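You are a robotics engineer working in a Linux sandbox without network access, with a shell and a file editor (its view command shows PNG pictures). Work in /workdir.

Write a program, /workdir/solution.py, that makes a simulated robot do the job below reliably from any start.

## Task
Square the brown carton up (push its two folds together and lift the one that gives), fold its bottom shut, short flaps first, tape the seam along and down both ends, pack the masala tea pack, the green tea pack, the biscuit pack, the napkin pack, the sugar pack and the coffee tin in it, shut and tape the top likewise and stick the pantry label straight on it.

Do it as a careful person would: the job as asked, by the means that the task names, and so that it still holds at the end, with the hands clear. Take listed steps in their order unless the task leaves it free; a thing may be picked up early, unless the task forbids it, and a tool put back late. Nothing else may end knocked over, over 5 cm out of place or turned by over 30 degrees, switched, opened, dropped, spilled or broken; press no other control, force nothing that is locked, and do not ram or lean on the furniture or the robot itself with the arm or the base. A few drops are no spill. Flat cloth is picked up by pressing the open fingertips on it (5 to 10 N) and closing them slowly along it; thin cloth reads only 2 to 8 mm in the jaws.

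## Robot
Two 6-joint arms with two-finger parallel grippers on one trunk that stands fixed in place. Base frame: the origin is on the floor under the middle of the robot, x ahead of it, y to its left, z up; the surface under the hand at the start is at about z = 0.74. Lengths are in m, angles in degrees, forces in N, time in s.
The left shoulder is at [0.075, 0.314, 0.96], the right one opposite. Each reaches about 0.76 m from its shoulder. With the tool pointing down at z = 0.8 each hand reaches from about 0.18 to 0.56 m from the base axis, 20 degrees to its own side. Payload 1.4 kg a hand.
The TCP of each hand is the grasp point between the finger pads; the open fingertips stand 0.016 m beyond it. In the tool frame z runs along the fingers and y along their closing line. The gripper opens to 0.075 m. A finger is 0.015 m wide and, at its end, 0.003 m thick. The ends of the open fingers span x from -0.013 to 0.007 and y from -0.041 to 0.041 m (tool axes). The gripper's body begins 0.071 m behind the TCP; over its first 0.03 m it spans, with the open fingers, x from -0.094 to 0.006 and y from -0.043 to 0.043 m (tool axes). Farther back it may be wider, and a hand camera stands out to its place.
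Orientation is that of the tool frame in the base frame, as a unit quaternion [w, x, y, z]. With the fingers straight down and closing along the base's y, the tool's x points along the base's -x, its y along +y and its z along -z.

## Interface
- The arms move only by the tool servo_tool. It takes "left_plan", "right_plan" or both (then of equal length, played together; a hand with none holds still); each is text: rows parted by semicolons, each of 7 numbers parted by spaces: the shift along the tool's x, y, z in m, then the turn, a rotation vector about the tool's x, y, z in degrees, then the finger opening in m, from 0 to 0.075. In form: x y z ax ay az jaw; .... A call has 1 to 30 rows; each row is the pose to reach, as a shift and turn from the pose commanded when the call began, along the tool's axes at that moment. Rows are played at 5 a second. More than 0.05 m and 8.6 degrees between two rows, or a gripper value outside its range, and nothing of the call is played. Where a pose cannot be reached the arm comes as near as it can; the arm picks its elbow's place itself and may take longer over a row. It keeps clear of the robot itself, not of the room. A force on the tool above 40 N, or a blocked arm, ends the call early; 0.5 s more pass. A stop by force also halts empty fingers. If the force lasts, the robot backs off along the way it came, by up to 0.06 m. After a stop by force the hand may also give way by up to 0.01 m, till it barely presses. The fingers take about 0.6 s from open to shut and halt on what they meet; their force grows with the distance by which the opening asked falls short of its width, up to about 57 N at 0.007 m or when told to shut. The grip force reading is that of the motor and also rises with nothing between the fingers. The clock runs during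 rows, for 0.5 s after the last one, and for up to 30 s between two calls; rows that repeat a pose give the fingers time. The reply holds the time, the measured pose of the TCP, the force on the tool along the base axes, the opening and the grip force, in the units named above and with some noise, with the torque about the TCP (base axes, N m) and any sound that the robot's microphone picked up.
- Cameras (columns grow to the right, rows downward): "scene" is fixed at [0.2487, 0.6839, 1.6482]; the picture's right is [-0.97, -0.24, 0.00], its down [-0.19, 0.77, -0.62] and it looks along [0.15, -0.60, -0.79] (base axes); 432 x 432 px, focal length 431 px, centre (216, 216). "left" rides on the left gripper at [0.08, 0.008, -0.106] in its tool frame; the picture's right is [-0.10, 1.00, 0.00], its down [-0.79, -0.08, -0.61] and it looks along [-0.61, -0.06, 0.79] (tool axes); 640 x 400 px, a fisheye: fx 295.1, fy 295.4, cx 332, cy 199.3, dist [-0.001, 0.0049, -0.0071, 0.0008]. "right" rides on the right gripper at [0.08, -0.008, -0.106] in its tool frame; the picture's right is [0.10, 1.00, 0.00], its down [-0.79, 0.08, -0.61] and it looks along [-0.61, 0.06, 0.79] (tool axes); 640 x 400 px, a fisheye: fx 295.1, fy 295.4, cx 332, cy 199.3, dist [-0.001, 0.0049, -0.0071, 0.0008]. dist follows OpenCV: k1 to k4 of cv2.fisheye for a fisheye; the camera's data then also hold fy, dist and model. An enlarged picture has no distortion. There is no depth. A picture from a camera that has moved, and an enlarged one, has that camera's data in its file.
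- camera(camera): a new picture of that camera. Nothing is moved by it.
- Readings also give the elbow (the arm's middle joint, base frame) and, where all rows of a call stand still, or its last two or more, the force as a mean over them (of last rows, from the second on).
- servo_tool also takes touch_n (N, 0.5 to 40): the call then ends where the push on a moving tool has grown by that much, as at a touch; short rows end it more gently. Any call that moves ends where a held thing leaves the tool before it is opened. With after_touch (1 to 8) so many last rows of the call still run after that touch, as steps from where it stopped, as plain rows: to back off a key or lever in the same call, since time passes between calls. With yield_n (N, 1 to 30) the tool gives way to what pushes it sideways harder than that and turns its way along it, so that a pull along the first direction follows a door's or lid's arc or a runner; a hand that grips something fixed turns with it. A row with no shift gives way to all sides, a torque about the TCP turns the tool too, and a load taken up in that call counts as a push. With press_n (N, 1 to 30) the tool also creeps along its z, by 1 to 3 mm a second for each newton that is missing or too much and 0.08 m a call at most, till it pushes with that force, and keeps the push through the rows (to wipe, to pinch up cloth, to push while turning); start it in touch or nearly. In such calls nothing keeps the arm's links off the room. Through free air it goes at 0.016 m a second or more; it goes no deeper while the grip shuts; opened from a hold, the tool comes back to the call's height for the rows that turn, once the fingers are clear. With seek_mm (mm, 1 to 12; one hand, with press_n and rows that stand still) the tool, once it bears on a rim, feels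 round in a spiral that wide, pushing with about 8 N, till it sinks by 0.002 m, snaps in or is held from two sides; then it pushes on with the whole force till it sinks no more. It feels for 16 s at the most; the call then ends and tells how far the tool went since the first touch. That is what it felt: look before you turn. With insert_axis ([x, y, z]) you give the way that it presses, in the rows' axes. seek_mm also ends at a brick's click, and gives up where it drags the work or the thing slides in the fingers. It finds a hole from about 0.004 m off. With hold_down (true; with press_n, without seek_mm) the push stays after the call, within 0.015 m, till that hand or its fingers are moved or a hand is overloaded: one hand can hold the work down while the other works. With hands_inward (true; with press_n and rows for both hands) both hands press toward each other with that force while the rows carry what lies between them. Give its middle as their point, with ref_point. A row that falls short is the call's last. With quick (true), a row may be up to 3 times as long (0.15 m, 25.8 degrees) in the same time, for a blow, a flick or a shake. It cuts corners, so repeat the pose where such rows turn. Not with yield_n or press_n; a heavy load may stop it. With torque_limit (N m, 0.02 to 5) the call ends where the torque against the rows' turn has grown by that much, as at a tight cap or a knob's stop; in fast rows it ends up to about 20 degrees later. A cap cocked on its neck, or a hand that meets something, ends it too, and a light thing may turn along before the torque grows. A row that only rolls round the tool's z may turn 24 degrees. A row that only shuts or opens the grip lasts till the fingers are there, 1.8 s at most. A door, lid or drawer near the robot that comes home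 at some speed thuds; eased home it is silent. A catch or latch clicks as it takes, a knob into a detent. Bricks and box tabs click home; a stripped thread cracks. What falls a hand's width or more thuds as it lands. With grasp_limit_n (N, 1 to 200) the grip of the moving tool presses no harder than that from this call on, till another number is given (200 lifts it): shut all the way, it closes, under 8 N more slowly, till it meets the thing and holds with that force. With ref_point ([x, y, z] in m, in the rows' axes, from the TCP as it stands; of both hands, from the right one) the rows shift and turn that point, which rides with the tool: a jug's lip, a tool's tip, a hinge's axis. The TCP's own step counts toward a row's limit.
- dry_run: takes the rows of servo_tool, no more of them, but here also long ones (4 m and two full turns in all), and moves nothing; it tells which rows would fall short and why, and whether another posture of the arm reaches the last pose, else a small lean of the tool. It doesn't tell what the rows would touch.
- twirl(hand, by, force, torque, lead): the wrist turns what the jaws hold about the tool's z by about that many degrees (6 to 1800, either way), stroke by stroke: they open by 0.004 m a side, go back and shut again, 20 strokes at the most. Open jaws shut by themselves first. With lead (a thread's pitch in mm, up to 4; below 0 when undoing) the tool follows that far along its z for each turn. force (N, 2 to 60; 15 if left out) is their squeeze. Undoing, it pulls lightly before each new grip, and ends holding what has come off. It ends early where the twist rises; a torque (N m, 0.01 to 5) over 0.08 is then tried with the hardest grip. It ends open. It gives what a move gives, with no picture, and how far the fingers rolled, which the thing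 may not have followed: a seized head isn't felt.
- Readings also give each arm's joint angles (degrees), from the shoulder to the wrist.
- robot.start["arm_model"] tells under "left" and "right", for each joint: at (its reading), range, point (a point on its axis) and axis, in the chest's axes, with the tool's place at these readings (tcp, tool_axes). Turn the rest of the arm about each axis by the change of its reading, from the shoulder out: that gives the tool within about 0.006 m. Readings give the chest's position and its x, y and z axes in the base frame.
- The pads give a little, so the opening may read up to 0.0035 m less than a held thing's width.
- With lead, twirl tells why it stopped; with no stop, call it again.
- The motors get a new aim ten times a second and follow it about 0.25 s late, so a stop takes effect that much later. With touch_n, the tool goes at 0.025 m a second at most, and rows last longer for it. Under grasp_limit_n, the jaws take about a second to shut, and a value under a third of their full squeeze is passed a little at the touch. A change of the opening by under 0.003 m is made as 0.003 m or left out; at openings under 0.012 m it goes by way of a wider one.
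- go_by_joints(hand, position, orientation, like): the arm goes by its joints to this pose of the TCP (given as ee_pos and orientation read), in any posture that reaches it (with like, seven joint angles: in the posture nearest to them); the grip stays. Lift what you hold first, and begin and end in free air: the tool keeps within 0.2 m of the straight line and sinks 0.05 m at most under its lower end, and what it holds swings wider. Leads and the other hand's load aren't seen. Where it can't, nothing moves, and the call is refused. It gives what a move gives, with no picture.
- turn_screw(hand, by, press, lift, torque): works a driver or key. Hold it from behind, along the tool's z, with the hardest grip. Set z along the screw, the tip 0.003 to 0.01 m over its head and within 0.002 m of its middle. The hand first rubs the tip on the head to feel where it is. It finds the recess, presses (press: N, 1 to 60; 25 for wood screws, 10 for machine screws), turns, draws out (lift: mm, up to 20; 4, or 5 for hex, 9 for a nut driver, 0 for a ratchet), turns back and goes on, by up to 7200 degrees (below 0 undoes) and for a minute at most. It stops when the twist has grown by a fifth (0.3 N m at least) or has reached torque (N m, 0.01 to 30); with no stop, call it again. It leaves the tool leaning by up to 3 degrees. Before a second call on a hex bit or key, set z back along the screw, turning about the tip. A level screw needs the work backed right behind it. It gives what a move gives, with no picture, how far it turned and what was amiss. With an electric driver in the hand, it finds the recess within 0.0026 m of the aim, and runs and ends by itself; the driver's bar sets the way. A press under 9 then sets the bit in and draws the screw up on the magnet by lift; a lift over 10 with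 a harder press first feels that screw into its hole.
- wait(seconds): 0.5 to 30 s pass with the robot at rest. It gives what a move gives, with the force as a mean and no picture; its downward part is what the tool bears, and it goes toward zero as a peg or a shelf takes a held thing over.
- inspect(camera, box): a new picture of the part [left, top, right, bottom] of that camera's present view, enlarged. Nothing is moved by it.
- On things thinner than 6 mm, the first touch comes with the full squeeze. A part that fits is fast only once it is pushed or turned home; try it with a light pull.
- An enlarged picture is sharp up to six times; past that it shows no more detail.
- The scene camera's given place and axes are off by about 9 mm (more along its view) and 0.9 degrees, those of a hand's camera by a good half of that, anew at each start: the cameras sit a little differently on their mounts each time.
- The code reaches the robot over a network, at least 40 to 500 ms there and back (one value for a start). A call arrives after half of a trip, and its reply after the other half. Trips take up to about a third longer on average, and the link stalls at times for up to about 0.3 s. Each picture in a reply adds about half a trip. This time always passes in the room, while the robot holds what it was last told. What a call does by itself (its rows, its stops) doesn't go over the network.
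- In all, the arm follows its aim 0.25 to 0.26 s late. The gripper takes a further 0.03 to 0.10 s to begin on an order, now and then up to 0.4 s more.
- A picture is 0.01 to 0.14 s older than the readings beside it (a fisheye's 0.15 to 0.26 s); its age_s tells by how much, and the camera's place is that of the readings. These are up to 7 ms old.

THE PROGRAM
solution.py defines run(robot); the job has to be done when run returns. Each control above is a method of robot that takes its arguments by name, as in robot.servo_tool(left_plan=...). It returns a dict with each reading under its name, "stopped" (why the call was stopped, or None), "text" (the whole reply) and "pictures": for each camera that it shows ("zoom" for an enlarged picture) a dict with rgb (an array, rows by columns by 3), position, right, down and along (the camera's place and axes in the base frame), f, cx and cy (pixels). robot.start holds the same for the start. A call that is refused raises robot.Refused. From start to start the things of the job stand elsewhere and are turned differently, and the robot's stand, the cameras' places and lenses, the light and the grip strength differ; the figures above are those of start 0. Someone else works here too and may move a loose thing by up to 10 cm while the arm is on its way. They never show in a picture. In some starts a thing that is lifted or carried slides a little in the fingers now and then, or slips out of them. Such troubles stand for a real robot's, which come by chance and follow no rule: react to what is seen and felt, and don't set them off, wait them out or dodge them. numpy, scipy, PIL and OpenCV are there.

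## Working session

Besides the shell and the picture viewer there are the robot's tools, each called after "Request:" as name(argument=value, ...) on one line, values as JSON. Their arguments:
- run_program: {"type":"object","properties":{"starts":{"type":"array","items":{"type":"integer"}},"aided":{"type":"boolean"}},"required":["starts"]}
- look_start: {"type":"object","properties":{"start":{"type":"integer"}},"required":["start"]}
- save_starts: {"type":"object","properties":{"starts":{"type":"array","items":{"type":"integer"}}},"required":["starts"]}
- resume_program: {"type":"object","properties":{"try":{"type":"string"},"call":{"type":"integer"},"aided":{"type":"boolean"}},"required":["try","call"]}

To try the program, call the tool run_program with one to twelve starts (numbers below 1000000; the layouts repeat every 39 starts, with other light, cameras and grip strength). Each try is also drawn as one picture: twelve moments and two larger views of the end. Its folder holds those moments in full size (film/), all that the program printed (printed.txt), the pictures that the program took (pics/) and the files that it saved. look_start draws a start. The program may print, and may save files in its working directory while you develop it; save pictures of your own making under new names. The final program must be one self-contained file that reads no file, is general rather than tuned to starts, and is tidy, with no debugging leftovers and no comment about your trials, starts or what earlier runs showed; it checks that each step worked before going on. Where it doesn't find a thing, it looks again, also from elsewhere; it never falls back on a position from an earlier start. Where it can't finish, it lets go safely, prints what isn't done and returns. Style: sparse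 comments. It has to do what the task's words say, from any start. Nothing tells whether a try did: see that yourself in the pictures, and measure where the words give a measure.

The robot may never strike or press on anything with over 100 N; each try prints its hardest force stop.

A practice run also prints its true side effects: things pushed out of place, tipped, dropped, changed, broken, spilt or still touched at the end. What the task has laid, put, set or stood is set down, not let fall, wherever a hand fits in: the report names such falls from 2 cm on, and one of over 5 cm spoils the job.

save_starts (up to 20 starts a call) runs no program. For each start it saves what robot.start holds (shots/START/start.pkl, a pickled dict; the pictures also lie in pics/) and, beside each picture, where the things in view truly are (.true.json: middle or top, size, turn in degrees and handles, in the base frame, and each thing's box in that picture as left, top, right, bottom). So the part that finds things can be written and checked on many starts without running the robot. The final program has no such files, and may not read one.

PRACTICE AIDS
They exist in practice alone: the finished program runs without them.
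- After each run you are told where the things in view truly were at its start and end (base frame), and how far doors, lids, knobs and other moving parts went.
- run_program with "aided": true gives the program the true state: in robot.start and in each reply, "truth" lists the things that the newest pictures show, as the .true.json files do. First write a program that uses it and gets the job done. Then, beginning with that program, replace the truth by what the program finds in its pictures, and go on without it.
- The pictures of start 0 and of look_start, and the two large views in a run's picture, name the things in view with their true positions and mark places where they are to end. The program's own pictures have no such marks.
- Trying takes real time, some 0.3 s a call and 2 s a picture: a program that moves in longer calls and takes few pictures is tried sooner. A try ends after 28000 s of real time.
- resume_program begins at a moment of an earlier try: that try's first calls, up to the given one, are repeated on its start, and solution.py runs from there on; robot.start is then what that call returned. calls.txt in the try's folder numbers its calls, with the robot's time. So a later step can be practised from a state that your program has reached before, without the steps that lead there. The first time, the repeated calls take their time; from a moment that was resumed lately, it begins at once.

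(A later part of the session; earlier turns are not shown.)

```bash
cd /workdir && cat src/j_flaps.py exp/full.py exp/pk.py
```

```text
CREASED, SHUT, OVER_GOODS, DOUBLED = 48, 94, 122, 145


def ramp_of(R, out):
    """Slope of the shut fingers' underside, from the tip inward, and the point on it that meets a flap's edge."""
    p = FINGERS @ R.T
    depth = p @ (cosd(30) * Z + sind(30) * out)
    tip, back = p[depth[:6].argmin()], p[18 + depth[18:24].argmin()]
    inward, up = (tip - back) @ out, back[2] - tip[2]
    if math.hypot(inward, up) < 0.027:
        return 90.0, None
    return math.degrees(math.atan2(up, inward)) % 360, tip + (back - tip) * 0.02 / math.hypot(inward, up)


def on_flap(hinge, out, R, a):
    """The hand's pose and its point of touch with the flap folded by a: first on its edge, then on its face."""
    up, face = cosd(a) * Z - sind(a) * out, sind(a) * Z + cosd(a) * out
    slope, point = ramp_of(R, out)
    if a < 90 - slope:
        touch = hinge + FLAP * up
        return Pose(touch - point, R), touch
    touch = hinge + 0.062 * up + CARD / 2 * face
    return against(touch, face, R), touch


def plan_crease(rig, scene, hand, side, others):
    """The place on the hinge and the hand's axes for pressing a flap over by its edge."""
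    middle, out, half = scene.carton.hinge(side)
    along, boxes, arm = cross(Z, out), scene.boxes('carton') + scene.carton.boxes(but=side), rig.arm[hand]
    options = []
    for R in LEANS:
        slope = ramp_of(R, out)[0]
        if 25 < slope < 58 and arm.margin(on_flap(middle + 0.03 * Z, out, R, 0)[0]) > 6:
            give = arm.give(on_flap(middle, out, R, 0)[0], cosd(slope) * Z + sind(slope) * out)
            for shift in (0, -0.03, 0.03):
                hinge = middle + shift * along
                score = min(ease(rig, hand, on_flap(hinge, out, R, a)[0], boxes, others) for a in (0, CREASED))
                options.append((score - abs(slope - 42) / 2 - 100 * abs(shift) - 15000 * half * give, hinge, R))
    if not options:
        raise Failed(f'the {side} flap is out of reach')
    return max(options, key=lambda o: o[0])


def plan_stop(rig, scene, hand, side, aim, others):
    """A pose in which the hand backs this wall, as nearly opposite the aim as may be."""
    middle, out, half = scene.carton.hinge(side)
    along, boxes = cross(Z, out), scene.boxes()
    wanted = (aim - middle) @ along
    options = []
    for shift in np.clip(wanted + vec(0, -0.03, 0.03, -0.06, 0.06), 0.025 - half, half - 0.025):
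        point = middle + shift * along - 0.022 * Z + CARD / 2 * out
        for R in LEANS[LEANS[:, :, 2] @ out < 0.1][::2]:
            pose = against(point, out, R)
            options.append((ease(rig, hand, pose, boxes, others) - 150 * abs(shift - wanted) - 3 * R[2, 2], pose, point))
    return max(options, key=lambda o: o[0])


def crease_flap(rig, scene, side, hand, backed=True):
    """One hand breaks the flap's crease by pressing on its edge. If the other backs the opposite wall, both let go at the end."""
    other, carton = HANDS[hand == 'left'], scene.carton
    score, hinge, R = plan_crease(rig, scene, hand, side, [] if backed else [rig.balls[other]])
    _, out, half = carton.hinge(side)
    slope = ramp_of(R, out)[0]

    def at(a, moment=0.0, lift=0.0):
        pose, touch = on_flap(hinge + lift * Z, out, R, a)
        lean = slope - np.interp(a, (15, CREASED), (3, 15))
        force = 2 * half * moment / (FLAP * sind(lean + a)) * (cosd(lean) * Z + sind(lean) * out)
        return rig.arm[hand].braced(pose, [(touch, force)]), force @ out

    def backing(push=0.0, away=0.0):
        return {other: rig.arm[other].braced(stop.shifted(-away * out), [(point, -max(push - 2.0, 0) * out)])} if backed else {}

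    print('fold', side, round(score), Pose(hinge, R), round(slope))
    if backed:
        pusher = [rig.arm[hand].balls(rig.arm[hand].solve(at(a)[0])[0], hand_shape(0.0)) for a in (0, CREASED)]
        s2, stop, point = plan_stop(rig, scene, other, SIDES[SIDES.index(side) ^ 1], hinge, pusher); print('stop', round(s2), stop)
        meet(rig, scene, backing(away=0.02) | {hand: at(0, lift=0.03)[0]})
    else:
        rig.travel(hand, at(0, lift=0.03)[0], scene.boxes(), jaw=0.0)
    rig.move(**{hand: at(0)[0]}, **backing(), speed=0.06)
    for a, moment in ((0, 1.0), (12, 2.8), (30, 2.8), (CREASED, 2.2), (CREASED, 3.2), (CREASED, 4.2), (CREASED, 5.2)):
        pose, push = at(a, moment)
        rig.move(**{hand: pose}, **backing(push), speed=0.06)
        behind = (rig.pose(hand).p - at(CREASED)[0].p) @ (cosd(slope) * Z + sind(slope) * out)
        if a == CREASED or not backed: rp(rig,f'{side} {moment} {behind:.3f}')
        if rig.ended or a == CREASED and behind < 0.006:
            break
    if backed:
        rig.move(**{hand: [at(30)[0], at(10, lift=0.035)[0]], other: [stop, stop.shifted(-0.02 * out)]}, speed=0.08)
    carton.flaps[side] = CREASED / 2


def leaning(carton, hand, tilt, lean):
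    """Fingers closing across the carton, the hand tilted to its own side and leaning toward the robot."""
    s = 1 if hand == 'left' else -1
    return carton.pose.R @ rot(Y, -lean) @ rot(X, -s * tilt) @ frame(-Z, x=s * Y)


def pressing(rig, carton, hand, side, a, moment=0.0, lift=0.0, shift=0.0, lean=12):
    """The command with which a hand holds a flap at this angle against this moment for each metre of its crease."""
    middle, out, half = carton.hinge(side)
    short = side in ('left', 'right')
    middle = middle + carton.pose.R @ vec(shift, 0 if short else 0.045 if hand == 'left' else -0.045, 0)
    up, face = cosd(a) * Z - sind(a) * out, sind(a) * Z + cosd(a) * out
    touch = middle + 0.064 * up + CARD / 2 * face + lift * Z
    pose = against(touch, face, leaning(carton, hand, 30 if short else 42, lean))
    return rig.arm[hand].braced(pose, [(touch, 2 * half * moment / 0.064 * face)])


def press_flaps(rig, scene, jobs, first=None):
    """The hands press creased flaps down, each (side, angle), and keep them there till the folds have set."""
    carton, moment = scene.carton, dict.fromkeys(jobs, 1.7)

    def both(*steps, speed=0.06):
        rig.move(**{h: [pressing(rig, carton, h, side, min(a, end - back), *more) for a, back, *more in steps]
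                    for h, (side, end) in jobs.items()}, speed=speed)

    def behind(hand, a):
        side = jobs[hand][0]
        return (rig.pose(hand).p - pressing(rig, carton, hand, side, a).p) @ (sind(a) * Z + cosd(a) * carton.hinge(side)[1])

    if first is None:
        first = max(min(carton.flaps[side] for side, _ in jobs.values()) - 24, 0)
        meet(rig, scene, {h: pressing(rig, carton, h, side, first, 0, 0.01) for h, (side, _) in jobs.items()})
        both((max(first, 25), 0, 0.3), (max(first, 42), 0, 1.2))
    for a in (54, 66, 78):
        for _ in range(4 * (a > first)):
            rig.move(**{h: pressing(rig, carton, h, side, a, moment[h]) for h, (side, _) in jobs.items()}, speed=0.06); rp(rig,f'press {a} {[(round(moment[h],1),round(1000*behind(h,a))) for h in jobs]}')
            slow = [h for h in jobs if behind(h, a) > 0.006 and moment[h] < 3.5]
            moment.update({h: moment[h] + 0.5 for h in slow})
            if not slow:
                break
    both((90, 0, 1.8), (115, 0, 1.6), (160, 0, 1.6))
    rig.wait(25)
    rp(rig,f'held {jobs} lag {[round(1000*behind(h,j[1])) for h,j in jobs.items()]}')
    both((160, 25), (160, 50), (45, 0, 0, 0.01), (30, 0, 0, 0.04), speed=0.08); rp(rig,'rest')
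    carton.flaps.update({side: 0.6 * end for side, end in jobs.values()})


def fold_pair(rig, scene, jobs):
    """Creases two opposite flaps and presses them till they keep half of their fold or more."""
    sides = [side for side, _ in jobs.values()]
    for more in (0, 3, 6):
        for hand in sorted(jobs, key=lambda hand: jobs[hand][0] != 'far'):
            for _ in range(3):
                if scene.carton.flaps[jobs[hand][0]] < 16:
                    crease_flap(rig, scene, jobs[hand][0], hand)
                    see_carton(rig, scene, flaps=sides)
            if scene.carton.flaps[jobs[hand][0]] < 16:
                raise Failed(f'the {jobs[hand][0]} flap could not be creased')
        press_flaps(rig, scene, {hand: (side, end + more) for hand, (side, end) in jobs.items()})
        scene.carton.skew = 0.0
        see_carton(rig, scene, flaps=sides)
        if all(scene.carton.flaps[side] > 0.72 * end - 22.5 for side, end in jobs.values()):
            return bring(rig, scene, scene.bench, near=0.03, askew=8)
    raise Failed('the flaps do not stay folded')


def fold_far_over(rig, scene):
    """The goods keep the right flap from being folded far enough to stay flat, so a hand holds it till the far flap lies on it."""
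    carton = scene.carton

    def pin(a, moment=0.0, lift=0.0):
        return pressing(rig, carton, 'right', 'right', a, moment, lift, -0.03, 0)

    meet(rig, scene, {'right': pin(60, 0, 0.01), 'left': sided('left', *SURVEY[-1])})
    rig.move(right=[pin(80, 0.3), pin(102, 1.0)], speed=0.06); rp(rig,'pinned')
    crease_flap(rig, scene, 'far', 'left', backed=False)
    press_flaps(rig, scene, {'left': ('far', SHUT)}, CREASED)
    rig.move(right=[pin(80), pin(60, 0, 0.01)], speed=0.06); rp(rig,'unpinned')
    carton.flaps['right'] = 85
    see_carton(rig, scene, flaps=('near', 'far'))
    bring(rig, scene, scene.bench, near=0.03, askew=8)


def fold_bottom(rig, scene):
    fold_pair(rig, scene, {'left': ('left', DOUBLED), 'right': ('right', DOUBLED)})
    fold_pair(rig, scene, {'left': ('near', SHUT), 'right': ('far', SHUT)})


def fold_top(rig, scene):
    bring(rig, scene, scene.bench, near=0.03, askew=8)
    fold_pair(rig, scene, {'left': ('left', DOUBLED), 'right': ('right', OVER_GOODS)})
    for _ in range(3):
        if scene.carton.flaps['far'] < 40:
            fold_far_over(rig, scene)
    fold_pair(rig, scene, {'left': ('near', SHUT), 'right': ('far', SHUT)})
def stands(g,S): set_on_end(g,S,S.bench)
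def finish(g,S):
    rest(g,S); g.robot.camera(camera='scene')
STAGES=[('room',make_room),('square',square_up),('stands',stands),('flaps',fold_bottom),('strip1',tape_end),('half',half_turn),('strip2',tape_end),('upright',turn_upright),('packed',pack),('top',fold_top),('strip3',tape_end),('half2',half_turn),('strip4',tape_end),('gun',return_gun),('label',stick_label),('end',finish)]
def run(robot):
    drive(robot,STAGES)
def stands(g,S): set_on_end(g,S,S.bench)
def finish(g,S):
    rest(g,S); g.robot.camera(camera='scene')
STAGES=[('room',make_room),('square',square_up),('stands',stands),('flaps',fold_bottom),('strip1',tape_end),('half',half_turn),('strip2',tape_end),('upright',turn_upright),('packed',pack),('top',fold_top),('strip3',tape_end),('half2',half_turn),('strip4',tape_end),('gun',return_gun),('label',stick_label),('end',finish)]
def run(robot):
    drive(robot,STAGES,stop='top')
```

```bash
cd /workdir && cat src/a_base.py src/a_view.py src/b_motion.py
```

```text
import functools
import itertools
import math

import cv2
import numpy as np
from scipy.linalg import block_diag
from scipy.optimize import least_squares
from scipy.sparse import coo_matrix
from scipy.sparse.csgraph import connected_components
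from scipy.spatial.transform import Rotation

TABLE = 0.74
OPEN = 0.075
HANDS = ('left', 'right')
X, Y, Z = np.eye(3)
TIP = np.array([-0.003, 0, 0.016])


def vec(*a):
    return np.array(a, float)


def unit(v):
    return np.asarray(v, float) / np.linalg.norm(v)


def cross(a, b):
    return vec(a[1] * b[2] - a[2] * b[1], a[2] * b[0] - a[0] * b[2], a[0] * b[1] - a[1] * b[0])


def sind(a):
    return math.sin(math.radians(a))


def cosd(a):
    return math.cos(math.radians(a))


def rot(axis, degrees):
    return Rotation.from_rotvec(unit(axis) * math.radians(degrees)).as_matrix()


def rotvec(R):
    return Rotation.from_matrix(R).as_rotvec()


def from_rotvec(w):
    return Rotation.from_rotvec(w).as_matrix()


def angle(Ra, Rb):
    return math.degrees(np.linalg.norm(rotvec(Ra.T @ Rb)))


def frame(z, x=None, y=None):
    """Axes with the given z and, as nearly as possible, the given x or y."""
    z = unit(z)
    y = unit(cross(z, x)) if y is None else unit(y - z * (z @ y))
    return np.column_stack([cross(y, z), y, z])


def leaned(azimuth=0.0, tilt=0.0, roll=0.0):
    """Fingers down, then tilted so that they point toward the azimuth."""
    return rot(Z, azimuth) @ rot(Y, -tilt) @ frame(-Z, x=-X) @ rot(Z, roll)


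def skew(v):
    return np.cross(np.eye(3), np.asarray(v)[..., None, :])


def wrap(a, period=360.0):
    return (a + period / 2) % period - period / 2


class Pose:
    def __init__(self, p, R=None):
        self.p = np.array(p, float)
        self.R = np.eye(3) if R is None else np.array(R, float)

    def __matmul__(self, other):
        if isinstance(other, Pose):
            return Pose(self.p + self.R @ other.p, self.R @ other.R)
        return np.asarray(other, float) @ self.R.T + self.p

    def inv(self):
        return Pose(-self.R.T @ self.p, self.R.T)

    def shifted(self, d):
        return Pose(self.p + d, self.R)

    def toward(self, other, t):
        return Pose(self.p + t * (other.p - self.p), self.R @ from_rotvec(t * rotvec(self.R.T @ other.R)))

    def __repr__(self):
        return f'{np.round(self.p, 4).tolist()} x{np.round(self.R[:, 0], 2).tolist()} z{np.round(self.R[:, 2], 2).tolist()}'


class Arm:
    """Closed-form inverse kinematics, with the lengths taken from the robot's own arm model."""
    USED = [0, 1, 3, 4, 5, 6]
    STIFFNESS = vec(80, 80, 80, 10, 10, 10)

    def __init__(self, model, chest):
        q = np.array(model['at'], float)[self.USED]
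        self.lo, self.hi = np.array(model['range'], float)[self.USED].T
        p = np.array(model['point'], float)[self.USED] + chest
        a = np.array([unit(model['axis'][i]) for i in self.USED])
        tool = Pose(np.array(model['tcp']) + chest, frame(model['tool_axes'][2], x=model['tool_axes'][0]))
        wrist = p[4] + a[4] * ((p[5] - p[4]) @ a[4])
        self.side = -np.sign(a[0][2])
        self.base = vec(p[0][0], p[0][1], p[1][2])
        self.offset = np.linalg.norm(p[1] - self.base)
        self.upper, self.fore, self.link = (np.linalg.norm(d) for d in (p[2] - p[1], p[3] - p[2], wrist - p[3]))
        self.wrist = tool.inv() @ wrist
        self.crook = q[1] + q[2] - math.degrees(math.acos((p[3] - p[2])[2] / self.fore))
        self.zero, self.stand = np.zeros(6), Pose(0 * Z)

    def misread(self, q):
        """By how much the joints truly stand beyond their readings: zero errors, sag and play."""
        pose, points, axes = self.chain(q)
        torque = (axes * np.cross(pose @ vec(-0.035, 0, -0.11) - points, -6.9 * Z)).sum(1)
        torque[1] += axes[1] @ cross(points[2] + points[3] - 2 * points[1], -14 * Z)
        return self.zero + vec(0, 0.05, 0.08, 0.27, 0.65, 0.5) * torque + vec(0, 0, 0, 0.04, 0.08, 0.1) * np.tanh(torque / 0.05)

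    def true(self, read):
        q = self.solve(read)[0]
        return self.stand @ self.chain(q + self.misread(q))[0] @ self.chain(q)[0].inv() @ read

    def read(self, true):
        true = self.stand.inv() @ true
        q = self.solve(true)[0]
        return self.chain(q - self.misread(q))[0] @ self.chain(q)[0].inv() @ true

    def solve(self, pose):
        """Joint angles for a pose and their least distance from the limits (below 0: out of reach)."""
        w = pose @ self.wrist - self.base
        heading = math.atan2(w[1], w[0])
        c, s = math.cos(heading), math.sin(heading)
        x, _, z = (pose.R.T @ np.array([[c, -s, 0], [s, c, 0], [0, 0, 1]]))
        pitch = math.atan2(z[0], z[2]) % (2 * math.pi)
        yaw = math.asin(max(-1.0, min(1.0, z[1])))
        b = vec(-math.cos(pitch), 0, math.sin(pitch))
        roll = math.atan2(cross(x, -b) @ z, -x @ b)
        r = math.hypot(w[0], w[1]) - self.offset - self.link * math.sin(pitch)
        h = w[2] - self.link * math.cos(pitch)
        k = (r * r + h * h - self.upper ** 2 - self.fore ** 2) / (2 * self.upper * self.fore)
        bend = math.acos(max(-1.0, min(1.0, k)))
        lift = math.atan2(r, h) - math.atan2(self.fore * math.sin(bend), self.upper + self.fore * math.cos(bend))
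        q = np.degrees([-self.side * heading, lift, bend, pitch - lift - bend, self.side * yaw, self.side * roll])
        q += (0, 0, self.crook, -self.crook, 90, 0)
        return q, min((q - self.zero - self.lo).min(), (self.hi - q + self.zero).min(), 150 * (0.985 - k))

    def within(self, q, margin):
        return np.clip(q, self.lo + self.zero + margin, self.hi + self.zero - margin)

    def margin(self, *poses):
        return min(self.solve(p)[1] for p in poses)

    def nearest(self, pose):
        q, margin = self.solve(pose)
        return pose if margin > 2.5 else self.chain(self.within(np.maximum(q, (-999, -999, 25, -999, -999, -999)), 2.5))[0]

    def chain(self, q):
        """The tool's pose, the joints' places and their axes."""
        heading, lift, bend, wrist, yaw, roll = np.radians(q - (0, 0, self.crook, -self.crook, 90, 0))
        heading, yaw, roll = -self.side * heading, self.side * yaw, self.side * roll
        r, n = vec(math.cos(heading), math.sin(heading), 0), vec(-math.sin(heading), math.cos(heading), 0)
        points = [self.base, self.base + self.offset * r]
        for pitch, length in ((lift, self.upper), (lift + bend, self.fore), (lift + bend + wrist, self.link)):
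            a = math.sin(pitch) * r + math.cos(pitch) * Z
            points.append(points[-1] + length * a)
        b = cross(a, n)
        z = math.cos(yaw) * a + math.sin(yaw) * n
        R = frame(z, x=math.sin(roll) * cross(z, b) - math.cos(roll) * b)
        axes = [-self.side * Z, n, n, n, self.side * b, -self.side * z]
        return Pose(points[-1] - R @ self.wrist, R), np.array(points + points[-1:]), np.array(axes)

    def forward(self, q):
        """The tool's pose and the Jacobian (6 x 6, per radian, about the TCP)."""
        pose, points, axes = self.chain(q)
        return pose, np.vstack([np.cross(axes, pose.p - points).T, axes.T])

    def give(self, pose, direction):
        """How far the TCP yields for each newton in this direction."""
        J = self.forward(self.solve(pose)[0])[1][:3]
        return np.linalg.norm(J @ (direction @ J / self.STIFFNESS))

    def balls(self, q, shape):
        """Balls (x, y, z, radius) that cover the hand of this shape and the arm from the elbow on."""
        pose, points, axes = self.chain(q)
        links = np.vstack([np.linspace(points[2], points[3], 6), np.linspace(points[3], points[4], 3)[1:]])
        motor = np.r_[points[4] + 0.064 * self.side * axes[4], 0.036]
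        return np.vstack([np.c_[pose @ shape[:, :3], shape[:, 3]], np.c_[links, np.full(len(links), 0.042)], motor])

    def braced(self, pose, loads):
        """The command under which the soft joints rest at this pose with these (point, force) loads on the hand."""
        q = self.solve(pose)[0]
        reached, J = self.forward(q)
        torque = sum(J.T @ np.r_[f, cross(p - pose.p, f)] for p, f in loads)
        bend = torque / self.STIFFNESS
        bend *= min(1.0, 0.08 / (np.linalg.norm(J[:3] @ bend) + 1e-9))
        return self.chain(q - np.degrees(bend))[0] @ reached.inv() @ pose


def finger_points(jaw):
    rows = [(0.016, -0.013, 0.003), (0.004, -0.022, 0.004), (-0.008, -0.033, 0.006), (-0.021, -0.045, 0.009),
            (-0.035, -0.060, 0.014), (-0.053, -0.100, 0.024)]
    return np.array([(x, s * (jaw / 2 + t * w), z) for z, back, t in rows for s in (1, -1)
                     for x, w in ((0.007, 1), ((0.007 + back) / 2, 1), (back, 0.4 if z < 0.01 else 1))])


FINGERS = finger_points(0.0)


def against(point, normal, R):
    """The pose in which the shut fingertips touch a face at this point."""
    return Pose(point - R @ TIP - normal * ((FINGERS[:6] - TIP) @ R.T @ normal).min(), R)


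@functools.lru_cache
def hand_shape(jaw):
    """Balls (x, y, z, radius) in the tool frame: fingers, rails, motor and camera."""
    fingers = finger_points(jaw)
    rails = [(x, y, -0.075, 0.016) for x in (-0.085, -0.06, -0.035, -0.009) for y in (-0.034, 0, 0.034)]
    motor = [(-0.044, 0, z, 0.032) for z in (-0.11, -0.14, -0.17, -0.195)]
    camera = [(0.02, 0, -0.115, 0.012), (0.05, 0, -0.125, 0.012), (0.085, 0, -0.12, 0.022)]
    return np.vstack([np.c_[fingers, np.zeros(len(fingers))], rails, motor, camera])


def gap(balls, boxes):
    """The least distance from balls to boxes, each given as (pose, half sizes)."""
    if not boxes:
        return 1.0
    p, R, half = (np.array(a) for a in zip(*[(pose.p, pose.R, size) for pose, size in boxes]))
    d = np.abs((balls[None, :, :3] - p[:, None]) @ R) - half[:, None]
    return (np.linalg.norm(np.maximum(d, 0), axis=2) + np.minimum(d.max(2), 0) - balls[:, 3]).min()


def gap_between(a, b):
    """The distance between the balls of two arms, less the berth that the robot keeps."""
    ra, rb = (c[:, 3] + np.minimum(1.3 * c[:, 3], 0.028) for c in (a, b))
    return (np.linalg.norm(a[:, None, :3] - b[None, :, :3], axis=2) - ra[:, None] - rb).min() - 0.005


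class View:
    """A picture and the camera that took it."""

    def __init__(self, picture):
        self.rgb = np.ascontiguousarray(picture['rgb'][..., :3])
        self.pose = Pose(picture['position'], frame(picture['along'], x=picture['right']))
        self.f = vec(picture['f'], picture.get('fy', picture['f']))
        self.c = vec(picture['cx'], picture['cy'])
        self.k = np.array(picture['dist'], float) if picture.get('model') == 'fisheye' else None

    def bend(self, t):
        s = t * t
        return t * (1 + s * (self.k[0] + s * (self.k[1] + s * (self.k[2] + s * self.k[3]))))

    def project(self, points, pose=None):
        pose = pose or self.pose
        v = (np.asarray(points, float) - pose.p) @ pose.R
        if self.k is None:
            return v[..., :2] / np.maximum(v[..., 2:], 1e-3) * self.f + self.c
        r = np.linalg.norm(v[..., :2], axis=-1, keepdims=True) + 1e-12
        return v[..., :2] / r * self.bend(np.minimum(np.arctan2(r, v[..., 2:]), 1.5)) * self.f + self.c

    def rays(self, pixels):
        m = (np.asarray(pixels, float) - self.c) / self.f
        if self.k is None:
            v = np.concatenate([m, np.ones_like(m[..., :1])], -1)
            return v / np.linalg.norm(v, axis=-1, keepdims=True) @ self.pose.R.T
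        r = np.linalg.norm(m, axis=-1, keepdims=True) + 1e-12
        t = r.copy()
        for _ in range(6):
            t += r - self.bend(t)
        return np.concatenate([m / r * np.sin(t), np.cos(t)], -1) @ self.pose.R.T

    def on_level(self, pixels, z):
        d = self.rays(pixels)
        return self.pose.p + d * ((z - self.pose.p[2]) / np.minimum(d[..., 2:], -1e-3))

    def sample(self, points, image=None):
        px = self.project(points).astype(np.float32)
        return cv2.remap(self.rgb if image is None else image, px[..., 0], px[..., 1], cv2.INTER_LINEAR)


FRAME = [(Pose([0.5, 0, TABLE - 0.1]), vec(0.45, 1, 0.1)), (Pose([0.0, 0, 0.872]), vec(0.158, 0.45, 0.023)),
         (Pose([-0.04, 0, 1.3]), vec(0.03, 0.04, 0.5))] + [(Pose([0.06, y, 0.95]), vec(0.05, 0.05, 0.06)) for y in (0.3, -0.3)]
SWEEP = np.radians([0.55, 0.55, 0.5, 0.28, 0.22, 0.11])


class Failed(Exception):
    pass


class Rig:
    """Both arms: keeps the commanded poses and turns waypoints into rows."""

    def __init__(self, robot):
        self.robot = robot
        self.last, self.ended = robot.start, None
        chest = np.array(robot.start['chest position'])
        self.arm = {h: Arm(robot.start['arm_model'][h], chest) for h in HANDS}
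        self.given = {h: self.reading(h).inv() @ View(robot.start['pictures'][h]).pose for h in HANDS}
        self.mount = dict(self.given)
        self.sent = {h: self.reading(h) for h in HANDS}
        self.cmd = {h: self.pose(h) for h in HANDS}
        self.jaw = {h: min(OPEN, self.width(h)) for h in HANDS}
        self.load, self.weight, self.heard = dict.fromkeys(HANDS), dict.fromkeys(HANDS), ''
        self.feel()

    def feel(self):
        self.balls = {h: self.arm[h].balls(self.joints(h), self.shape(h)) for h in HANDS}

    def pose(self, hand):
        return self.arm[hand].true(self.reading(hand))

    def reading(self, hand):
        w, x, y, z = self.last[hand + '_orientation']
        return Pose(self.last[hand + '_ee_pos'], Rotation.from_quat([x, y, z, w]).as_matrix())

    def joints(self, hand):
        return self.arm[hand].solve(self.pose(hand))[0]

    def width(self, hand):
        return self.last[hand + '_gripper_width']

    def force(self, hand):
        return np.array(self.last[hand + '_wrist_force'])

    def move(self, left=None, right=None, speed=0.15, spin=40.0, **options):
        """Each hand gets a list of waypoints: a pose, an opening, or (pose, opening). Both lists are played in step."""
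        plans = {h: p if isinstance(p, list) else [p] for h, p in (('left', left), ('right', right)) if p is not None}
        rows = {h: [] for h in plans}
        at = {h: (self.cmd[h], self.jaw[h]) for h in plans}
        for k in range(max(len(p) for p in plans.values())):
            goal, n = {}, 1
            for h, plan in plans.items():
                w = plan[k] if k < len(plan) else None
                goal[h] = at[h] if w is None else w if isinstance(w, tuple) else (w, at[h][1]) if isinstance(w, Pose) else (at[h][0], w)
                n = max(n, np.linalg.norm(goal[h][0].p - at[h][0].p) / (0.2 * min(speed, 0.235)),
                        angle(goal[h][0].R, at[h][0].R) / (0.2 * min(spin, 41.0)))
            n = math.ceil(n - 1e-6)
            for h in plans:
                (a, ja), (b, jb) = at[h], goal[h]
                rows[h] += [(self.bearing(h, a.toward(b, i / n)), ja + (jb - ja) * i / n) for i in range(1, n + 1)]
            at = goal
        rows = self.smoothed(rows)
        total = len(next(iter(rows.values())))
        size = math.ceil(total / math.ceil(total / 30))
        for first in range(0, total, size):
            if self.play({h: r[first:first + size] for h, r in rows.items()}, **options):
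                return self.ended
        self.cmd.update({h: self.arm[h].nearest(at[h][0]) for h in plans})
        return None

    def bearing(self, hand, pose):
        """The nearest command within reach that brings the hand, with what it carries, to this pose."""
        arm, weight = self.arm[hand], self.weight[hand]
        return arm.nearest(pose if weight is None else arm.braced(pose, [(pose @ weight[0], -weight[1] * Z)]))

    def smoothed(self, rows):
        """Splits the steps that have grown too long where a pose was out of reach."""
        out = {h: [(self.arm[h].true(self.sent[h]), None)] for h in rows}
        for step in zip(*rows.values()):
            ends = {h: (out[h][-1][0], *row) for h, row in zip(rows, step)}
            n = math.ceil(max(max(np.linalg.norm(b.p - a.p) / 0.048, angle(a.R, b.R) / 8.3, 0.1) for a, b, _ in ends.values()))
            for h, (a, b, jaw) in ends.items():
                out[h] += [(a.toward(b, i / n), jaw) for i in range(1, n + 1)]
        return {h: r[1:] for h, r in out.items()}

    def play(self, rows, **options):
        for h, part in rows.items():
            back = self.sent[h].inv()
            steps = [(back @ self.arm[h].read(pose), jaw) for pose, jaw in part]
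            options[h + '_plan'] = '; '.join(
                ' '.join(f'{v:.5f}' for v in (*s.p, *np.degrees(rotvec(s.R)), min(max(jaw, 0), OPEN))) for s, jaw in steps)
        self.last = self.robot.servo_tool(**options)
        self.ended = self.last['stopped'] or next((f'{k}: {v}' for k, v in self.last.items() if 'out of reach' in k), None)
        self.heard += ' '.join(str(v) for k, v in self.last.items() if 'sound' in k or 'heard' in k)
        for h, part in rows.items():
            self.sent[h], self.jaw[h] = self.arm[h].read(part[-1][0]), part[-1][1]
            if self.ended:
                self.rebase(h)
        self.feel()
        return self.ended

    def rebase(self, hand):
        self.cmd[hand], self.sent[hand] = self.pose(hand), self.reading(hand)

    def shape(self, hand, jaw=None):
        if self.load[hand] is None:
            return hand_shape(self.jaw[hand] if jaw is None else jaw)
        return np.vstack([hand_shape(round(self.width(hand), 3)), self.load[hand]])

    def room(self, hand, q, boxes, shape=None):
        """How far the arm at these joint angles stays from the boxes, the robot and the other arm."""
        other = HANDS[hand == 'left']
        balls = self.arm[hand].balls(q, self.shape(hand) if shape is None else shape)
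        return min(gap(balls, boxes + FRAME), gap_between(balls, self.balls[other]))

    def clearance(self, hand, pose, boxes, jaw=0.0, tips=True):
        """The room that the hand has at this pose, or -1 out of reach. Its fingertips may be at the table."""
        q, reach = self.arm[hand].solve(pose)
        if reach < 4:
            return -1.0
        balls = self.arm[hand].balls(q, hand_shape(jaw))
        return min(gap(balls if tips else balls[18:], boxes), gap(balls[18:], FRAME))

    def route(self, hand, a, b, room, margin):
        """Joint angles that lead from a to b and keep this margin, or less near the ends. Two trees grow toward each other."""
        arm, random = self.arm[hand], np.random.default_rng(0)
        ends = [(q, room(q) - 0.003) for q in (a, b)]

        def toward(p, q):
            t, length, last = 0.0, np.abs(q - p) @ SWEEP + 1e-9, p
            while last is not q:
                here = q if t >= 1 else p + t * (q - p)
                spare = room(here) - min(margin, *[least + 0.1 * np.abs(here - end) @ SWEEP for end, least in ends])
                if spare < 0:
                    break
                last, t = here, t + (spare + 0.008) / length
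            return last

        def grow(tree, q):
            way = min(tree, key=lambda way: np.abs(way[-1] - q) @ SWEEP)
            tree.append(way + [toward(way[-1], q)])
            return tree[-1]

        if toward(a, b) is b:
            return [a, b]
        trees = [[[a]], [[b]]]
        for k in range(600):
            spread = 8 + k / 8
            q = arm.within(a + (b - a) * random.random() + spread * (random.normal(size=6) * (0.6, 0.7, 0.7, 1, 1, 1) - (0, 0.4, 0.3, 0, 0, 0)), 3)
            if q[2] < 35 or np.abs(arm.solve(arm.chain(q)[0])[0] - q).max() > 1:
                continue
            first = grow(trees[k % 2], q)
            second = grow(trees[1 - k % 2], first[-1])
            if second[-1] is first[-1]:
                way = (first + second[-2::-1])[::1 - k % 2 * 2]
                for _ in range(2):
                    way = [p + t * (q - p) for p, q in zip(way, way[1:]) for t in (0, 1 / 3, 2 / 3)] + [b]
                    short = [way[0]]
                    while len(way) > 1:
                        way = way[next((i for i in range(len(way) - 1, 1, -1) if toward(way[0], way[i]) is way[i]), 1):]
                        short.append(way[0])
                    way = short
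                return way
        return None

    def travel(self, hand, goal, boxes, jaw=None, speed=0.2, spin=40.0):
        """Goes to a pose by the joints, round whatever is in the way."""
        arm, jaw = self.arm[hand], self.jaw[hand] if jaw is None else jaw
        narrow = min(jaw, self.jaw[hand])
        shape = self.shape(hand, narrow)
        a, b = (arm.within(arm.solve(p)[0], 1) for p in (self.cmd[hand], goal))
        ways = (self.route(hand, a, b, lambda q: self.room(hand, q, boxes, shape), margin) for margin in (0.03, 0.02, 0.012))
        way = next(filter(None, ways), None)
        if way is None:
            raise Failed(f'no free way for the {hand} hand')
        poses = []
        for p, q in zip(way, way[1:]):
            poses += [arm.chain(r)[0] for r in np.linspace(p, q, int(np.abs(q - p).max() / 7) + 2)[1:]]
            poses.append(poses[-1])
        self.move(**{hand: [(p, narrow) for p in poses[:-2] + [goal]] + [jaw] * int(jaw > narrow)}, speed=speed, spin=spin)
        astray = np.linalg.norm(self.pose(hand).p - goal.p) > 0.007 or angle(self.pose(hand).R, goal.R) > 2.5
        if astray and not self.ended and self.load[hand] is None:
            self.rebase(hand)
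            self.move(**{hand: goal}, speed=0.08)
        return self.ended

    def settle(self, hand, goal, weights=(1, 1, 1), within=0.002):
        """Makes up for friction and sag till the hand stands at the goal. Returns what it added to the command."""
        for _ in range(3):
            miss = (goal.p - self.pose(hand).p) * weights
            if np.linalg.norm(miss) < within or np.linalg.norm(self.cmd[hand].p + miss - goal.p) > 0.03:
                break
            self.move(**{hand: self.cmd[hand].shifted(0.9 * miss)}, speed=0.05)
        return self.cmd[hand].p - goal.p

    def wait(self, seconds):
        self.last = self.robot.wait(seconds=seconds)

    def touch(self, hand, direction, reach, step=0.005):
        """Steps along a direction till the hand no longer follows. False if nothing was met."""
        start, stuck = self.cmd[hand], 0.0
        for k in range(1, round(reach / step) + 1):
            before = self.pose(hand).p
            self.move(**{hand: start.shifted(k * step * direction)}, speed=0.05)
            went = (self.pose(hand).p - before) @ direction
            stuck = stuck + step - went if went < 0.5 * step else 0.0
            if self.ended or stuck > 0.0065 and k > 2:
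                return True
        return False

    def look(self, hand):
        view = View(self.robot.camera(camera=hand)['pictures'][hand])
        view.hand, view.jaw, view.read = hand, self.width(hand), view.pose @ self.given[hand].inv()
        return self.place(view)

    def place(self, view):
        """Gives a hand's picture the true pose of its camera and a mask of what the gripper leaves free."""
        mount = self.mount[view.hand]
        view.pose = self.arm[view.hand].true(view.read) @ mount
        rows, columns = np.indices(view.rgb.shape[:2])
        hidden = (np.hypot(columns - view.c[0], rows - view.c[1]) > 308).astype(np.uint8)
        fingers = finger_points(view.jaw)
        body = [(x, y, z) for x in (-0.098, 0.008) for y in np.linspace(-0.05, 0.05, 5) for z in (-0.068, -0.085, -0.16)]
        for part in [np.vstack([fingers[s * fingers[:, 1] > 0], (0.008, s * (view.jaw / 2 + 0.032), -0.058)]) for s in (1, -1)] + [body]:
            cv2.fillConvexPoly(hidden, cv2.convexHull(np.round(view.project(part, mount)).astype(np.int32)), 1)
        view.free = cv2.dilate(hidden, np.ones((7, 7), np.uint8)) == 0
        return view
```

```bash
cd /workdir && cat src/l_pack.py src/e_carton.py src/f_scene.py
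```

```text
FLOOR, INSIDE = 0.008, 0.085
# Two rows of three; the first two of a row are pushed to the long walls. Each is let down at x, y and slid to the right.
SLOTS = {'masala tea pack': (0.022, -0.074, 0.011), 'green tea pack': (-0.022, -0.074, 0.011), 'biscuit pack': (0, -0.074, 0.011),
         'napkin pack': (0.022, 0.034, 0), 'sugar pack': (-0.022, 0.019, 0), TIN: (-0.003, 0.012, 0)}


def in_carton(carton, x, y, height, upright=False):
    """A frame over the carton's floor, leaning so that the wrist of a hand on it stays clear of the flaps."""
    lean = 0 if upright else 260 * (x + 0.018 * (y > 0))
    return carton.pose @ Pose(vec(x, y, FLOOR + height - carton.depth), rot(Z, -90) @ rot(X, lean))


def lower_into(rig, over, at, dodges):
    """Goes down from one pose to the other, a little aside if something is met. Returns the trim that got it there."""
    trim = rig.settle('left', over)
    for dodge in dodges:
        for t in (0.42, 0.7, 1):
            rig.move(left=over.toward(at, t).shifted(trim + dodge), speed=0.05)
            if rig.ended or rig.pose('left').p[2] > over.toward(at, t).p[2] + 0.009:
                break
        else:
            rp(rig,f'low {(rig.pose("left").p-at.p).round(3)}')
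            return trim + dodge
        snap(rig); rp(rig,f'BLOCKED {t} {(rig.pose("left").p-over.toward(at,t).p).round(3)}')
        rig.move(left=[over.shifted(trim + dodge), over.shifted(trim)], speed=0.08)
    return None


def entry_of(carton, pose):
    """The same pose, raised to where the fingers are between the standing flaps."""
    return Pose([*pose.p[:2], carton.pose.p[2] + 0.05], pose.R)


def push_aside(rig, scene, name):
    """The shut fingertips go down beside a good and push it to its wall. True if they got there."""
    x, y, _ = SLOTS[name]
    (_, width, height), s, across = GOODS[name][1], math.copysign(1, x), scene.carton.pose.R[:, 0]
    y, R = (-0.08, leaned(9 * s, 40)) if y < 0 else (0.008, leaned(0, -1))

    def fingers(x, above):
        return in_carton(scene.carton, s * x, y, height + above) @ Pose(0 * Z, R) @ Pose(-TIP)

    over, end, done = fingers(-0.02, 0.016), fingers(INSIDE - width + 0.003, -0.015), False
    if rig.cmd['left'].p[2] > scene.carton.pose.p[2] + 0.03:
        rig.travel('left', entry_of(scene.carton, fingers(0, 0)), scene.boxes(), jaw=0.0)
    rig.move(left=[(over, 0.0), over], speed=0.08)
    trim = lower_into(rig, over, fingers(-0.02, -0.015), [k * across for k in (0, -0.006 * s, 0.006 * s)])
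    if trim is not None:
        rig.move(left=end.shifted(trim), speed=0.04); rp(rig,f'pushed {(rig.pose("left").p-end.p).round(3)} {good_in(rig,scene,name)}')
        done = s * (end.p - rig.pose('left').p) @ across < 0.014
        rig.move(left=fingers(0.015, -0.012).shifted(trim), speed=0.08)
    rig.move(left=[fingers(0, 0.016), entry_of(scene.carton, fingers(0, 0))], speed=0.08)
    return done


def stow(rig, scene, name, grip):
    """Takes a good down the middle of the carton and sets it in its slot. False if it is still outside."""
    x, y, slide = SLOTS[name]
    (across, along, _), (_, width, height) = scene.carton.pose.R.T, GOODS[name][1]
    slot = in_carton(scene.carton, x, y, height / 2 + 0.002)
    at = slot.shifted(abs(slot.R[2, 1]) * width / 2 * Z) @ grip
    over, entry = at.shifted(0.046 * Z), entry_of(scene.carton, in_carton(scene.carton, 0, y + 0.004 * (y < 0), 0) @ grip)
    rig.travel('left', entry, scene.boxes(name), speed=0.12, spin=30)
    if not holding(rig, 'left', name):
        let_go(rig, 'left', OPEN)
        return not look_for(rig, scene, name)
    rig.move(left=[over.shifted(0.012 * Z - 0.2 * x * across), over], speed=0.08)
    trim = lower_into(rig, over, at, [0 * Z, 0.008 * along, 0.008 * across, -0.008 * across, -0.008 * along, 0.016 * along])
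    if trim is None and holding(rig, 'left', name):
        rig.move(left=entry, speed=0.08)
        put(rig, scene, name, 'left', grip, scene.goods[name])
        return False
    if trim is not None:
        rig.move(left=[at.shifted(trim - slide * along + up * Z) for up in (0.002, -0.002)], speed=0.04); rp(rig,f'set {(rig.pose("left").p-at.p).round(3)} {good_in(rig,scene,name)}')
    let_go(rig, 'left', opening(name, 0.004))
    rig.move(left=[over.shifted(-slide / 2 * along)] + [entry] * (abs(x) < 0.01), speed=0.08)
    return True


def restage(rig, scene, name):
    """Moves a good to where the left hand can take it in the way that its slot asks for."""
    boxes = scene.boxes(name)
    spots = (s for spacing in (0.03, 0.016) for s in free_spots(scene, name, [(scene.carton.pose, vec(0.11, 0.15, 0))], spacing)
             if packing_way(rig, name, s, boxes))
    if plan := plan_carry(rig, scene, name, spots, ['left']):
        if grip := pick(rig, scene, name, *plan[:2]):
            put(rig, scene, name, plan[0], grip, plan[2])
    elif plan := plan_drag(rig, scene, name):
        drag(rig, scene, name, *plan)
    return plan is not None


def pack_good(rig, scene, name):
    for _ in range(8):
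        bring(rig, scene, scene.stowage @ flat((0, 0.005, -3), 0), near=0.02, askew=5)
        way = packing_way(rig, name, scene.goods[name], scene.boxes(name))
        if way is None:
            if not restage(rig, scene, name):
                raise Failed(f'the {name} is out of reach')
        elif grip := pick(rig, scene, name, 'left', way):
            if stow(rig, scene, name, grip):
                return
            see_carton(rig, scene)
    raise Failed(f'the {name} could not be packed')


def pack(rig, scene):
    for name, (x, _, _) in SLOTS.items():
        pack_good(rig, scene, name)
        del scene.goods[name]
        for _ in range(3):
            placed = abs(x) < 0.01 or push_aside(rig, scene, name)
            see_carton(rig, scene)
            if placed:
                break


LONG, WIDE, HIGH, FLAP, CARD = 0.2535, 0.1735, 0.101, 0.085, 0.0035
SIDES = ('near', 'far', 'left', 'right')
LYING = rot(Y, -90)


class Carton:
    """Its frame is at the middle of the rim that is up or faces the robot: z out of that end, y along the long walls."""

    def __init__(self, pose, skew=0.0, flaps=None, shut=False):
        self.pose, self.skew, self.shut = pose, skew, shut
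        self.flaps = dict.fromkeys(SIDES, 0.0) | (flaps or {})
        self.depth = HIGH + (0.002 if shut else FLAP)

    def at(self, pose):
        return Carton(pose, self.skew, self.flaps, self.shut)

    def moved(self, dx, dy, turn):
        return self.at(Pose(self.pose.p + (dx, dy, 0), rot(Z, turn) @ self.pose.R))

    def skewed(self, skew):
        """The carton leaning by this much; a wall that lies on the table stays in place."""
        shift = WIDE / 2 * self.pose.R[2, 0] * vec(cosd(skew) - cosd(self.skew), sind(skew) - sind(self.skew), 0)
        return Carton(self.pose @ Pose(shift), skew, self.flaps, self.shut)

    def renamed(self):
        """The same carton, with its sides named anew after it was turned half round."""
        flaps = {side: self.flaps[SIDES[k ^ 1]] for k, side in enumerate(SIDES)}
        return Carton(self.pose @ Pose(0 * Z, rot(Z, 180)), self.skew, flaps, self.shut)

    def lying(self):
        return self.pose.R[2, 2] < 0.5

    def middle(self):
        return self.pose @ (-HIGH / 2 * Z)

    def yaw(self):
        return math.degrees(math.atan2(-self.pose.R[0, 1], self.pose.R[1, 1]))

    def hinge(self, side):
        """The middle of a wall's rim, the outward direction and half the wall's length."""
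        x, y, z = self.pose.R.T
        across = cosd(self.skew) * x + sind(self.skew) * y
        s = 1 if side in ('far', 'left') else -1
        if side in ('near', 'far'):
            return self.pose.p + s * WIDE / 2 * across, s * x, LONG / 2
        return self.pose.p + s * LONG / 2 * y, s * cross(z, across), WIDE / 2

    def boxes(self, but=None):
        boxes, z = [], self.pose.R[:, 2]
        for side in SIDES:
            middle, out, half = self.hinge(side)
            boxes.append((Pose(middle - self.depth / 2 * z, frame(z, x=out)), vec(0.002, half, self.depth / 2)))
            up = cosd(self.flaps[side]) * z - sind(self.flaps[side]) * out
            if side != but:
                boxes.append((Pose(middle + FLAP / 2 * up, frame(up, y=cross(z, out))), vec(0.002, half, FLAP / 2)))
        return boxes

    def outline(self):
        """The convex parts that make up what is seen of it."""
        parts, rim, z = [], [], self.pose.R[:, 2]
        for side in SIDES:
            middle, out, half = self.hinge(side)
            ends = middle + CARD / 2 * out + np.outer((1, -1), cross(z, out)) * half
            parts.append(np.vstack([ends, ends + FLAP * (cosd(self.flaps[side]) * z - sind(self.flaps[side]) * out)]))
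            rim += [ends, ends - self.depth * z]
        return parts + [np.vstack(rim)]


def find_carton(sight, guess, skews=None, flaps=()):
    """Fits the carton's outline, and with it its skew (from any of these) and the angles of these flaps."""
    def carton(x):
        c = guess.skewed(x[3]).moved(*x[:3])
        c.flaps.update(zip(flaps, x[4:]))
        return c

    def evidence(p):
        card = p.like('card', 'orange') if guess.flaps['near'] > 80 or guess.shut else p.like('card')
        return 2 * card - 1 + p.dark * (1 - card)

    patches = sight.patches(guess.middle(), 0.25, 288, 6)
    rest = vec(*[guess.flaps[side] for side in flaps])
    shifts = ((0, 0), (0.04, 0), (-0.04, 0), (0, 0.04), (0, -0.04))
    fit = Fit(patches, evidence, lambda x: carton(x).outline(),
              [(*d, turn, skew, *rest) for d in shifts for turn in (0, -12, 12) for skew in skews or [guess.skew]],
              [0.01, 0.01, 4, 4 * bool(skews)] + [10] * len(flaps), lambda x: 1e-7 * np.sum((x[4:] - rest) ** 2))
    return carton(fit.x), fit.quality


def find_placard(points):
    """A box round the leaning board at the back, from the points seen on it."""
    points = points[(points[:, 2] > 0.79) & (points[:, 2] < 1.02) & (points[:, 0] > 0.5) & (points[:, 0] < 1.0) & (np.abs(points[:, 1] - 0.05) < 0.42)]
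    if len(points) < 20:
        return []
    terms = np.c_[np.ones(len(points)), points[:, 1:] - (0, TABLE)]
    plane = least_squares(lambda c: (terms @ c - points[:, 0]) / 0.003, (np.median(points[:, 0]) - 0.06, 0, 0.4), loss='cauchy').x
    on = points[np.abs(terms @ plane - points[:, 0]) < 0.008]
    y = np.percentile(on[:, 1], (2, 98)).mean()
    foot = Pose([plane[0] + plane[1] * y, y, TABLE], frame(vec(plane[2], 0, 1), y=vec(plane[1], 1, 0)))
    return [box_of(foot, block((0, -0.225, 0), (0.1, 0.225, 0.3)))]


class Scene:
    """Where the things on the table are."""

    def __init__(self, rig, views, points):
        sight = Sight(rig, views)
        self.fixed, self.goods, self.carton = find_placard(points), {}, None
        self.sheet, self.gun, self.gun_home, self.label, self.sight = None, None, None, None, sight
        self.sheet = self.sure('carton', find_sheet(sight))
        self.gun = self.sure('tape gun', find_gun(sight, self.boxes()))
        self.label = self.sure('label', find_label(sight))
        self.fixed.append(box_of(self.label, FEEDER))
        for name in GOODS:
            self.goods[name] = self.sure(name, find_good(sight, name, self.boxes()))
        corners = np.vstack([pose @ (CORNERS * half) for pose, half in self.boxes()[len(self.fixed):]])
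        self.low, self.high = corners[:, :2].min(0), corners[:, :2].max(0)
        bare = sight.plan(TABLE, lambda p: p.table)[30:90].mean(0) > 0.5
        self.high[1] = max(y for y, ok in zip(TABLETOP[0, :, 1], bare) if y < self.high[1] + (0.16 if ok else 0.0))
        self.low[0] = max(self.low[0], 0.19)

    @staticmethod
    def sure(name, found):
        if found[1] < 0.5:
            raise Failed(f'the {name} was not found')
        return found[0]

    def boxes(self, *but):
        boxes = list(self.fixed) + [(pose, GOODS[name][1] / 2) for name, pose in self.goods.items() if name not in but]
        if self.sheet is not None and 'carton' not in but:
            boxes.append(box_of(self.sheet, SHEET[0]))
        if self.carton is not None and 'carton' not in but:
            boxes += self.carton.boxes()
        if self.gun is not None and 'gun' not in but:
            boxes += [box_of(self.gun, part) for part in GUN + [GUN_HEAD]]
        if self.label is not None and 'label' not in but:
            boxes.append(box_of(self.label, LABEL))
        return boxes

    def on_sheet(self, point, margin=0.0):
        return self.sheet is not None and gap(np.r_[point[:2], TABLE, 0][None], [(box_of(self.sheet, SHEET[0])[0], vec(0.1355, 0.2115, 1))]) < -margin

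    def inland(self, points):
        """How far points lie within the part of the table that is known to bear things."""
        return np.minimum(points[..., :2] - self.low, self.high - points[..., :2]).min(-1)


def heading(arm, point):
    return math.degrees(math.atan2(point[1] - arm.base[1], point[0] - arm.base[0]))


def rest(rig, scene, *hands):
    for hand in hands or HANDS:
        if np.linalg.norm(rig.cmd[hand].p - sided(hand, *SURVEY[-1]).p) > 0.01:
            rig.travel(hand, sided(hand, *SURVEY[-1]), scene.boxes(), jaw=OPEN if rig.load[hand] is None else None)


def meet(rig, scene, goals, jaw=0.0):
    """Both hands go to their poses, the first after the second has made way."""
    first, second = goals
    arm = rig.arm[first]
    if gap_between(arm.balls(arm.solve(goals[first])[0], rig.shape(first, OPEN)), rig.balls[second]) < 0.03:
        rest(rig, scene, second)
    for hand, goal in goals.items():
        rig.travel(hand, goal, scene.boxes(), jaw=jaw)


def vantage(rig, hand, points, boxes, normal=None):
    """A free pose from which the hand's camera has these points in view, and faces their normal if one is given."""
    arm, mount, lens, s = rig.arm[hand], rig.mount[hand], rig.lens[hand], 1 if hand == 'left' else -1
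    here, options = arm.solve(rig.cmd[hand])[0], []
    for swerve, tilt, roll, far in itertools.product((0, -15, 15, -30, -45), (25, 40, 55, 70), range(-60, 61, 30), (0.3, 0.36, 0.42, 0.48)):
        aim = leaned(heading(arm, points.mean(0)) + s * swerve, tilt, s * roll)
        pose = Pose(points.mean(0) - far * aim[:, 2] - aim @ rot(Y, 22) @ mount.p, aim @ rot(Y, 22))
        q, reach = arm.solve(pose)
        if reach > 8:
            seen = lens.sample(lens.pose @ (pose @ mount).inv() @ points[None], lens.free.astype(np.float32)).mean()
            seen += 0 if normal is None else min(-aim[:, 2] @ normal, 0.7)
            options.append((seen - 0.5 * far - abs(swerve) / 300 - np.abs(q - here).max() / 1500, q, pose))
    options.sort(key=lambda o: -o[0])
    return next((pose for _, q, pose in options if rig.room(hand, q, boxes, rig.shape(hand, OPEN)) > 0.03), sided(hand, *SURVEY[1]))


def overview(rig, scene, parts, hands=HANDS):
    """Each hand takes a picture of these shapes from its own side."""
    points = np.vstack(parts)
    for hand in hands:
        rig.travel(hand, vantage(rig, hand, points, scene.boxes()), scene.boxes(), jaw=OPEN)
    return Sight(rig, [rig.look(hand) for hand in hands])


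def see_carton(rig, scene, *others, **free):
    """Finds the carton about where it should be, or else in one of these other states."""
    for wider in (False, True):
        scene.sight = look_round(rig, scene) if wider else overview(rig, scene, scene.carton.outline())
        carton, quality = max((find_carton(scene.sight, guess, **free) for guess in (scene.carton, *others)), key=lambda f: f[1])
        if quality > 0.7:
            scene.carton = carton
            return carton
    raise Failed('the carton does not stand as it should')


def see_sheet(rig, scene):
    pose, quality = find_sheet(overview(rig, scene, [scene.sheet @ SHEET[0]]), scene.sheet)
    if quality < 0.7:
        pose, quality = find_sheet(look_round(rig, scene))
    if quality < 0.7:
        raise Failed('the flat carton was lost')
    scene.sheet = pose
    return pose


def look_round(rig, scene, postures=(1, 2, 4, 6), hands=HANDS):
    """New pictures of the whole table."""
    views = []
    rest(rig, scene)
    for hand in hands:
        for pose in (sided(hand, *SURVEY[k]) for k in postures):
            if rig.clearance(hand, pose, scene.boxes(), OPEN) > 0.02:
                rig.travel(hand, pose, scene.boxes(), jaw=OPEN)
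                views.append(rig.look(hand))
    return Sight(rig, views)


def reaching(rig, hand, point, tilts=(0, 10, 20, 30, 40, 50), roll=0):
    """The most upright pose with the TCP at this point that is well within reach."""
    poses = [Pose(point, leaned(heading(rig.arm[hand], point), tilt, roll)) for tilt in tilts]
    return next((p for p in poses if rig.arm[hand].margin(p, p.shifted(0.06 * Z)) > 8), None)


def feel_table(rig, scene):
    """Each hand touches the bare table at three places far apart."""
    touches, views, boxes = [], [], scene.boxes()
    for hand in HANDS:
        spots = [reaching(rig, hand, p + (TABLE + 0.016) * Z, (0, 10, 20)) for p in TABLETOP[::4, ::4][outside(boxes, 0.032)[::4, ::4]]
                 if scene.inland(p) > 0.015 and p[0] > 0.24]
        spots = [p for p in spots if p and rig.room(hand, rig.arm[hand].solve(p.shifted(0.03 * Z))[0], boxes, hand_shape(0.0)) > 0.022][::2]
        if len(spots) < 3:
            continue
        for spot in max(itertools.combinations(spots[::1 + len(spots) // 40], 3), key=lambda c: abs(cross(c[1].p - c[0].p, c[2].p - c[0].p)[2])):
            rig.travel(hand, spot.shifted(0.05 * Z), boxes, jaw=0.0)
            views.append(rig.look(hand))
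            rig.move(**{hand: spot.shifted(0.016 * Z)}, speed=0.08)
            if rig.touch(hand, -Z, 0.045):
                touches.append((hand, rig.reading(hand)))
            rig.move(**{hand: spot.shifted(0.06 * Z)})
        rest(rig, scene, hand)
    return touches, views


def take_stock(rig):
    """Checks the arms against what they see and feel, and finds the things."""
    for last in (False, True):
        views = survey(rig)
        points = calibrate(rig, views)
        rig.grey = {h: table_colour([v for v in views if v.hand == h]) for h in HANDS}
        rig.lens = {v.hand: v for v in views}
        try:
            touches, more = feel_table(rig, Scene(rig, views, points))
            return Scene(rig, views, calibrate(rig, views + more, touches))
        except Failed:
            if last:
                raise
```

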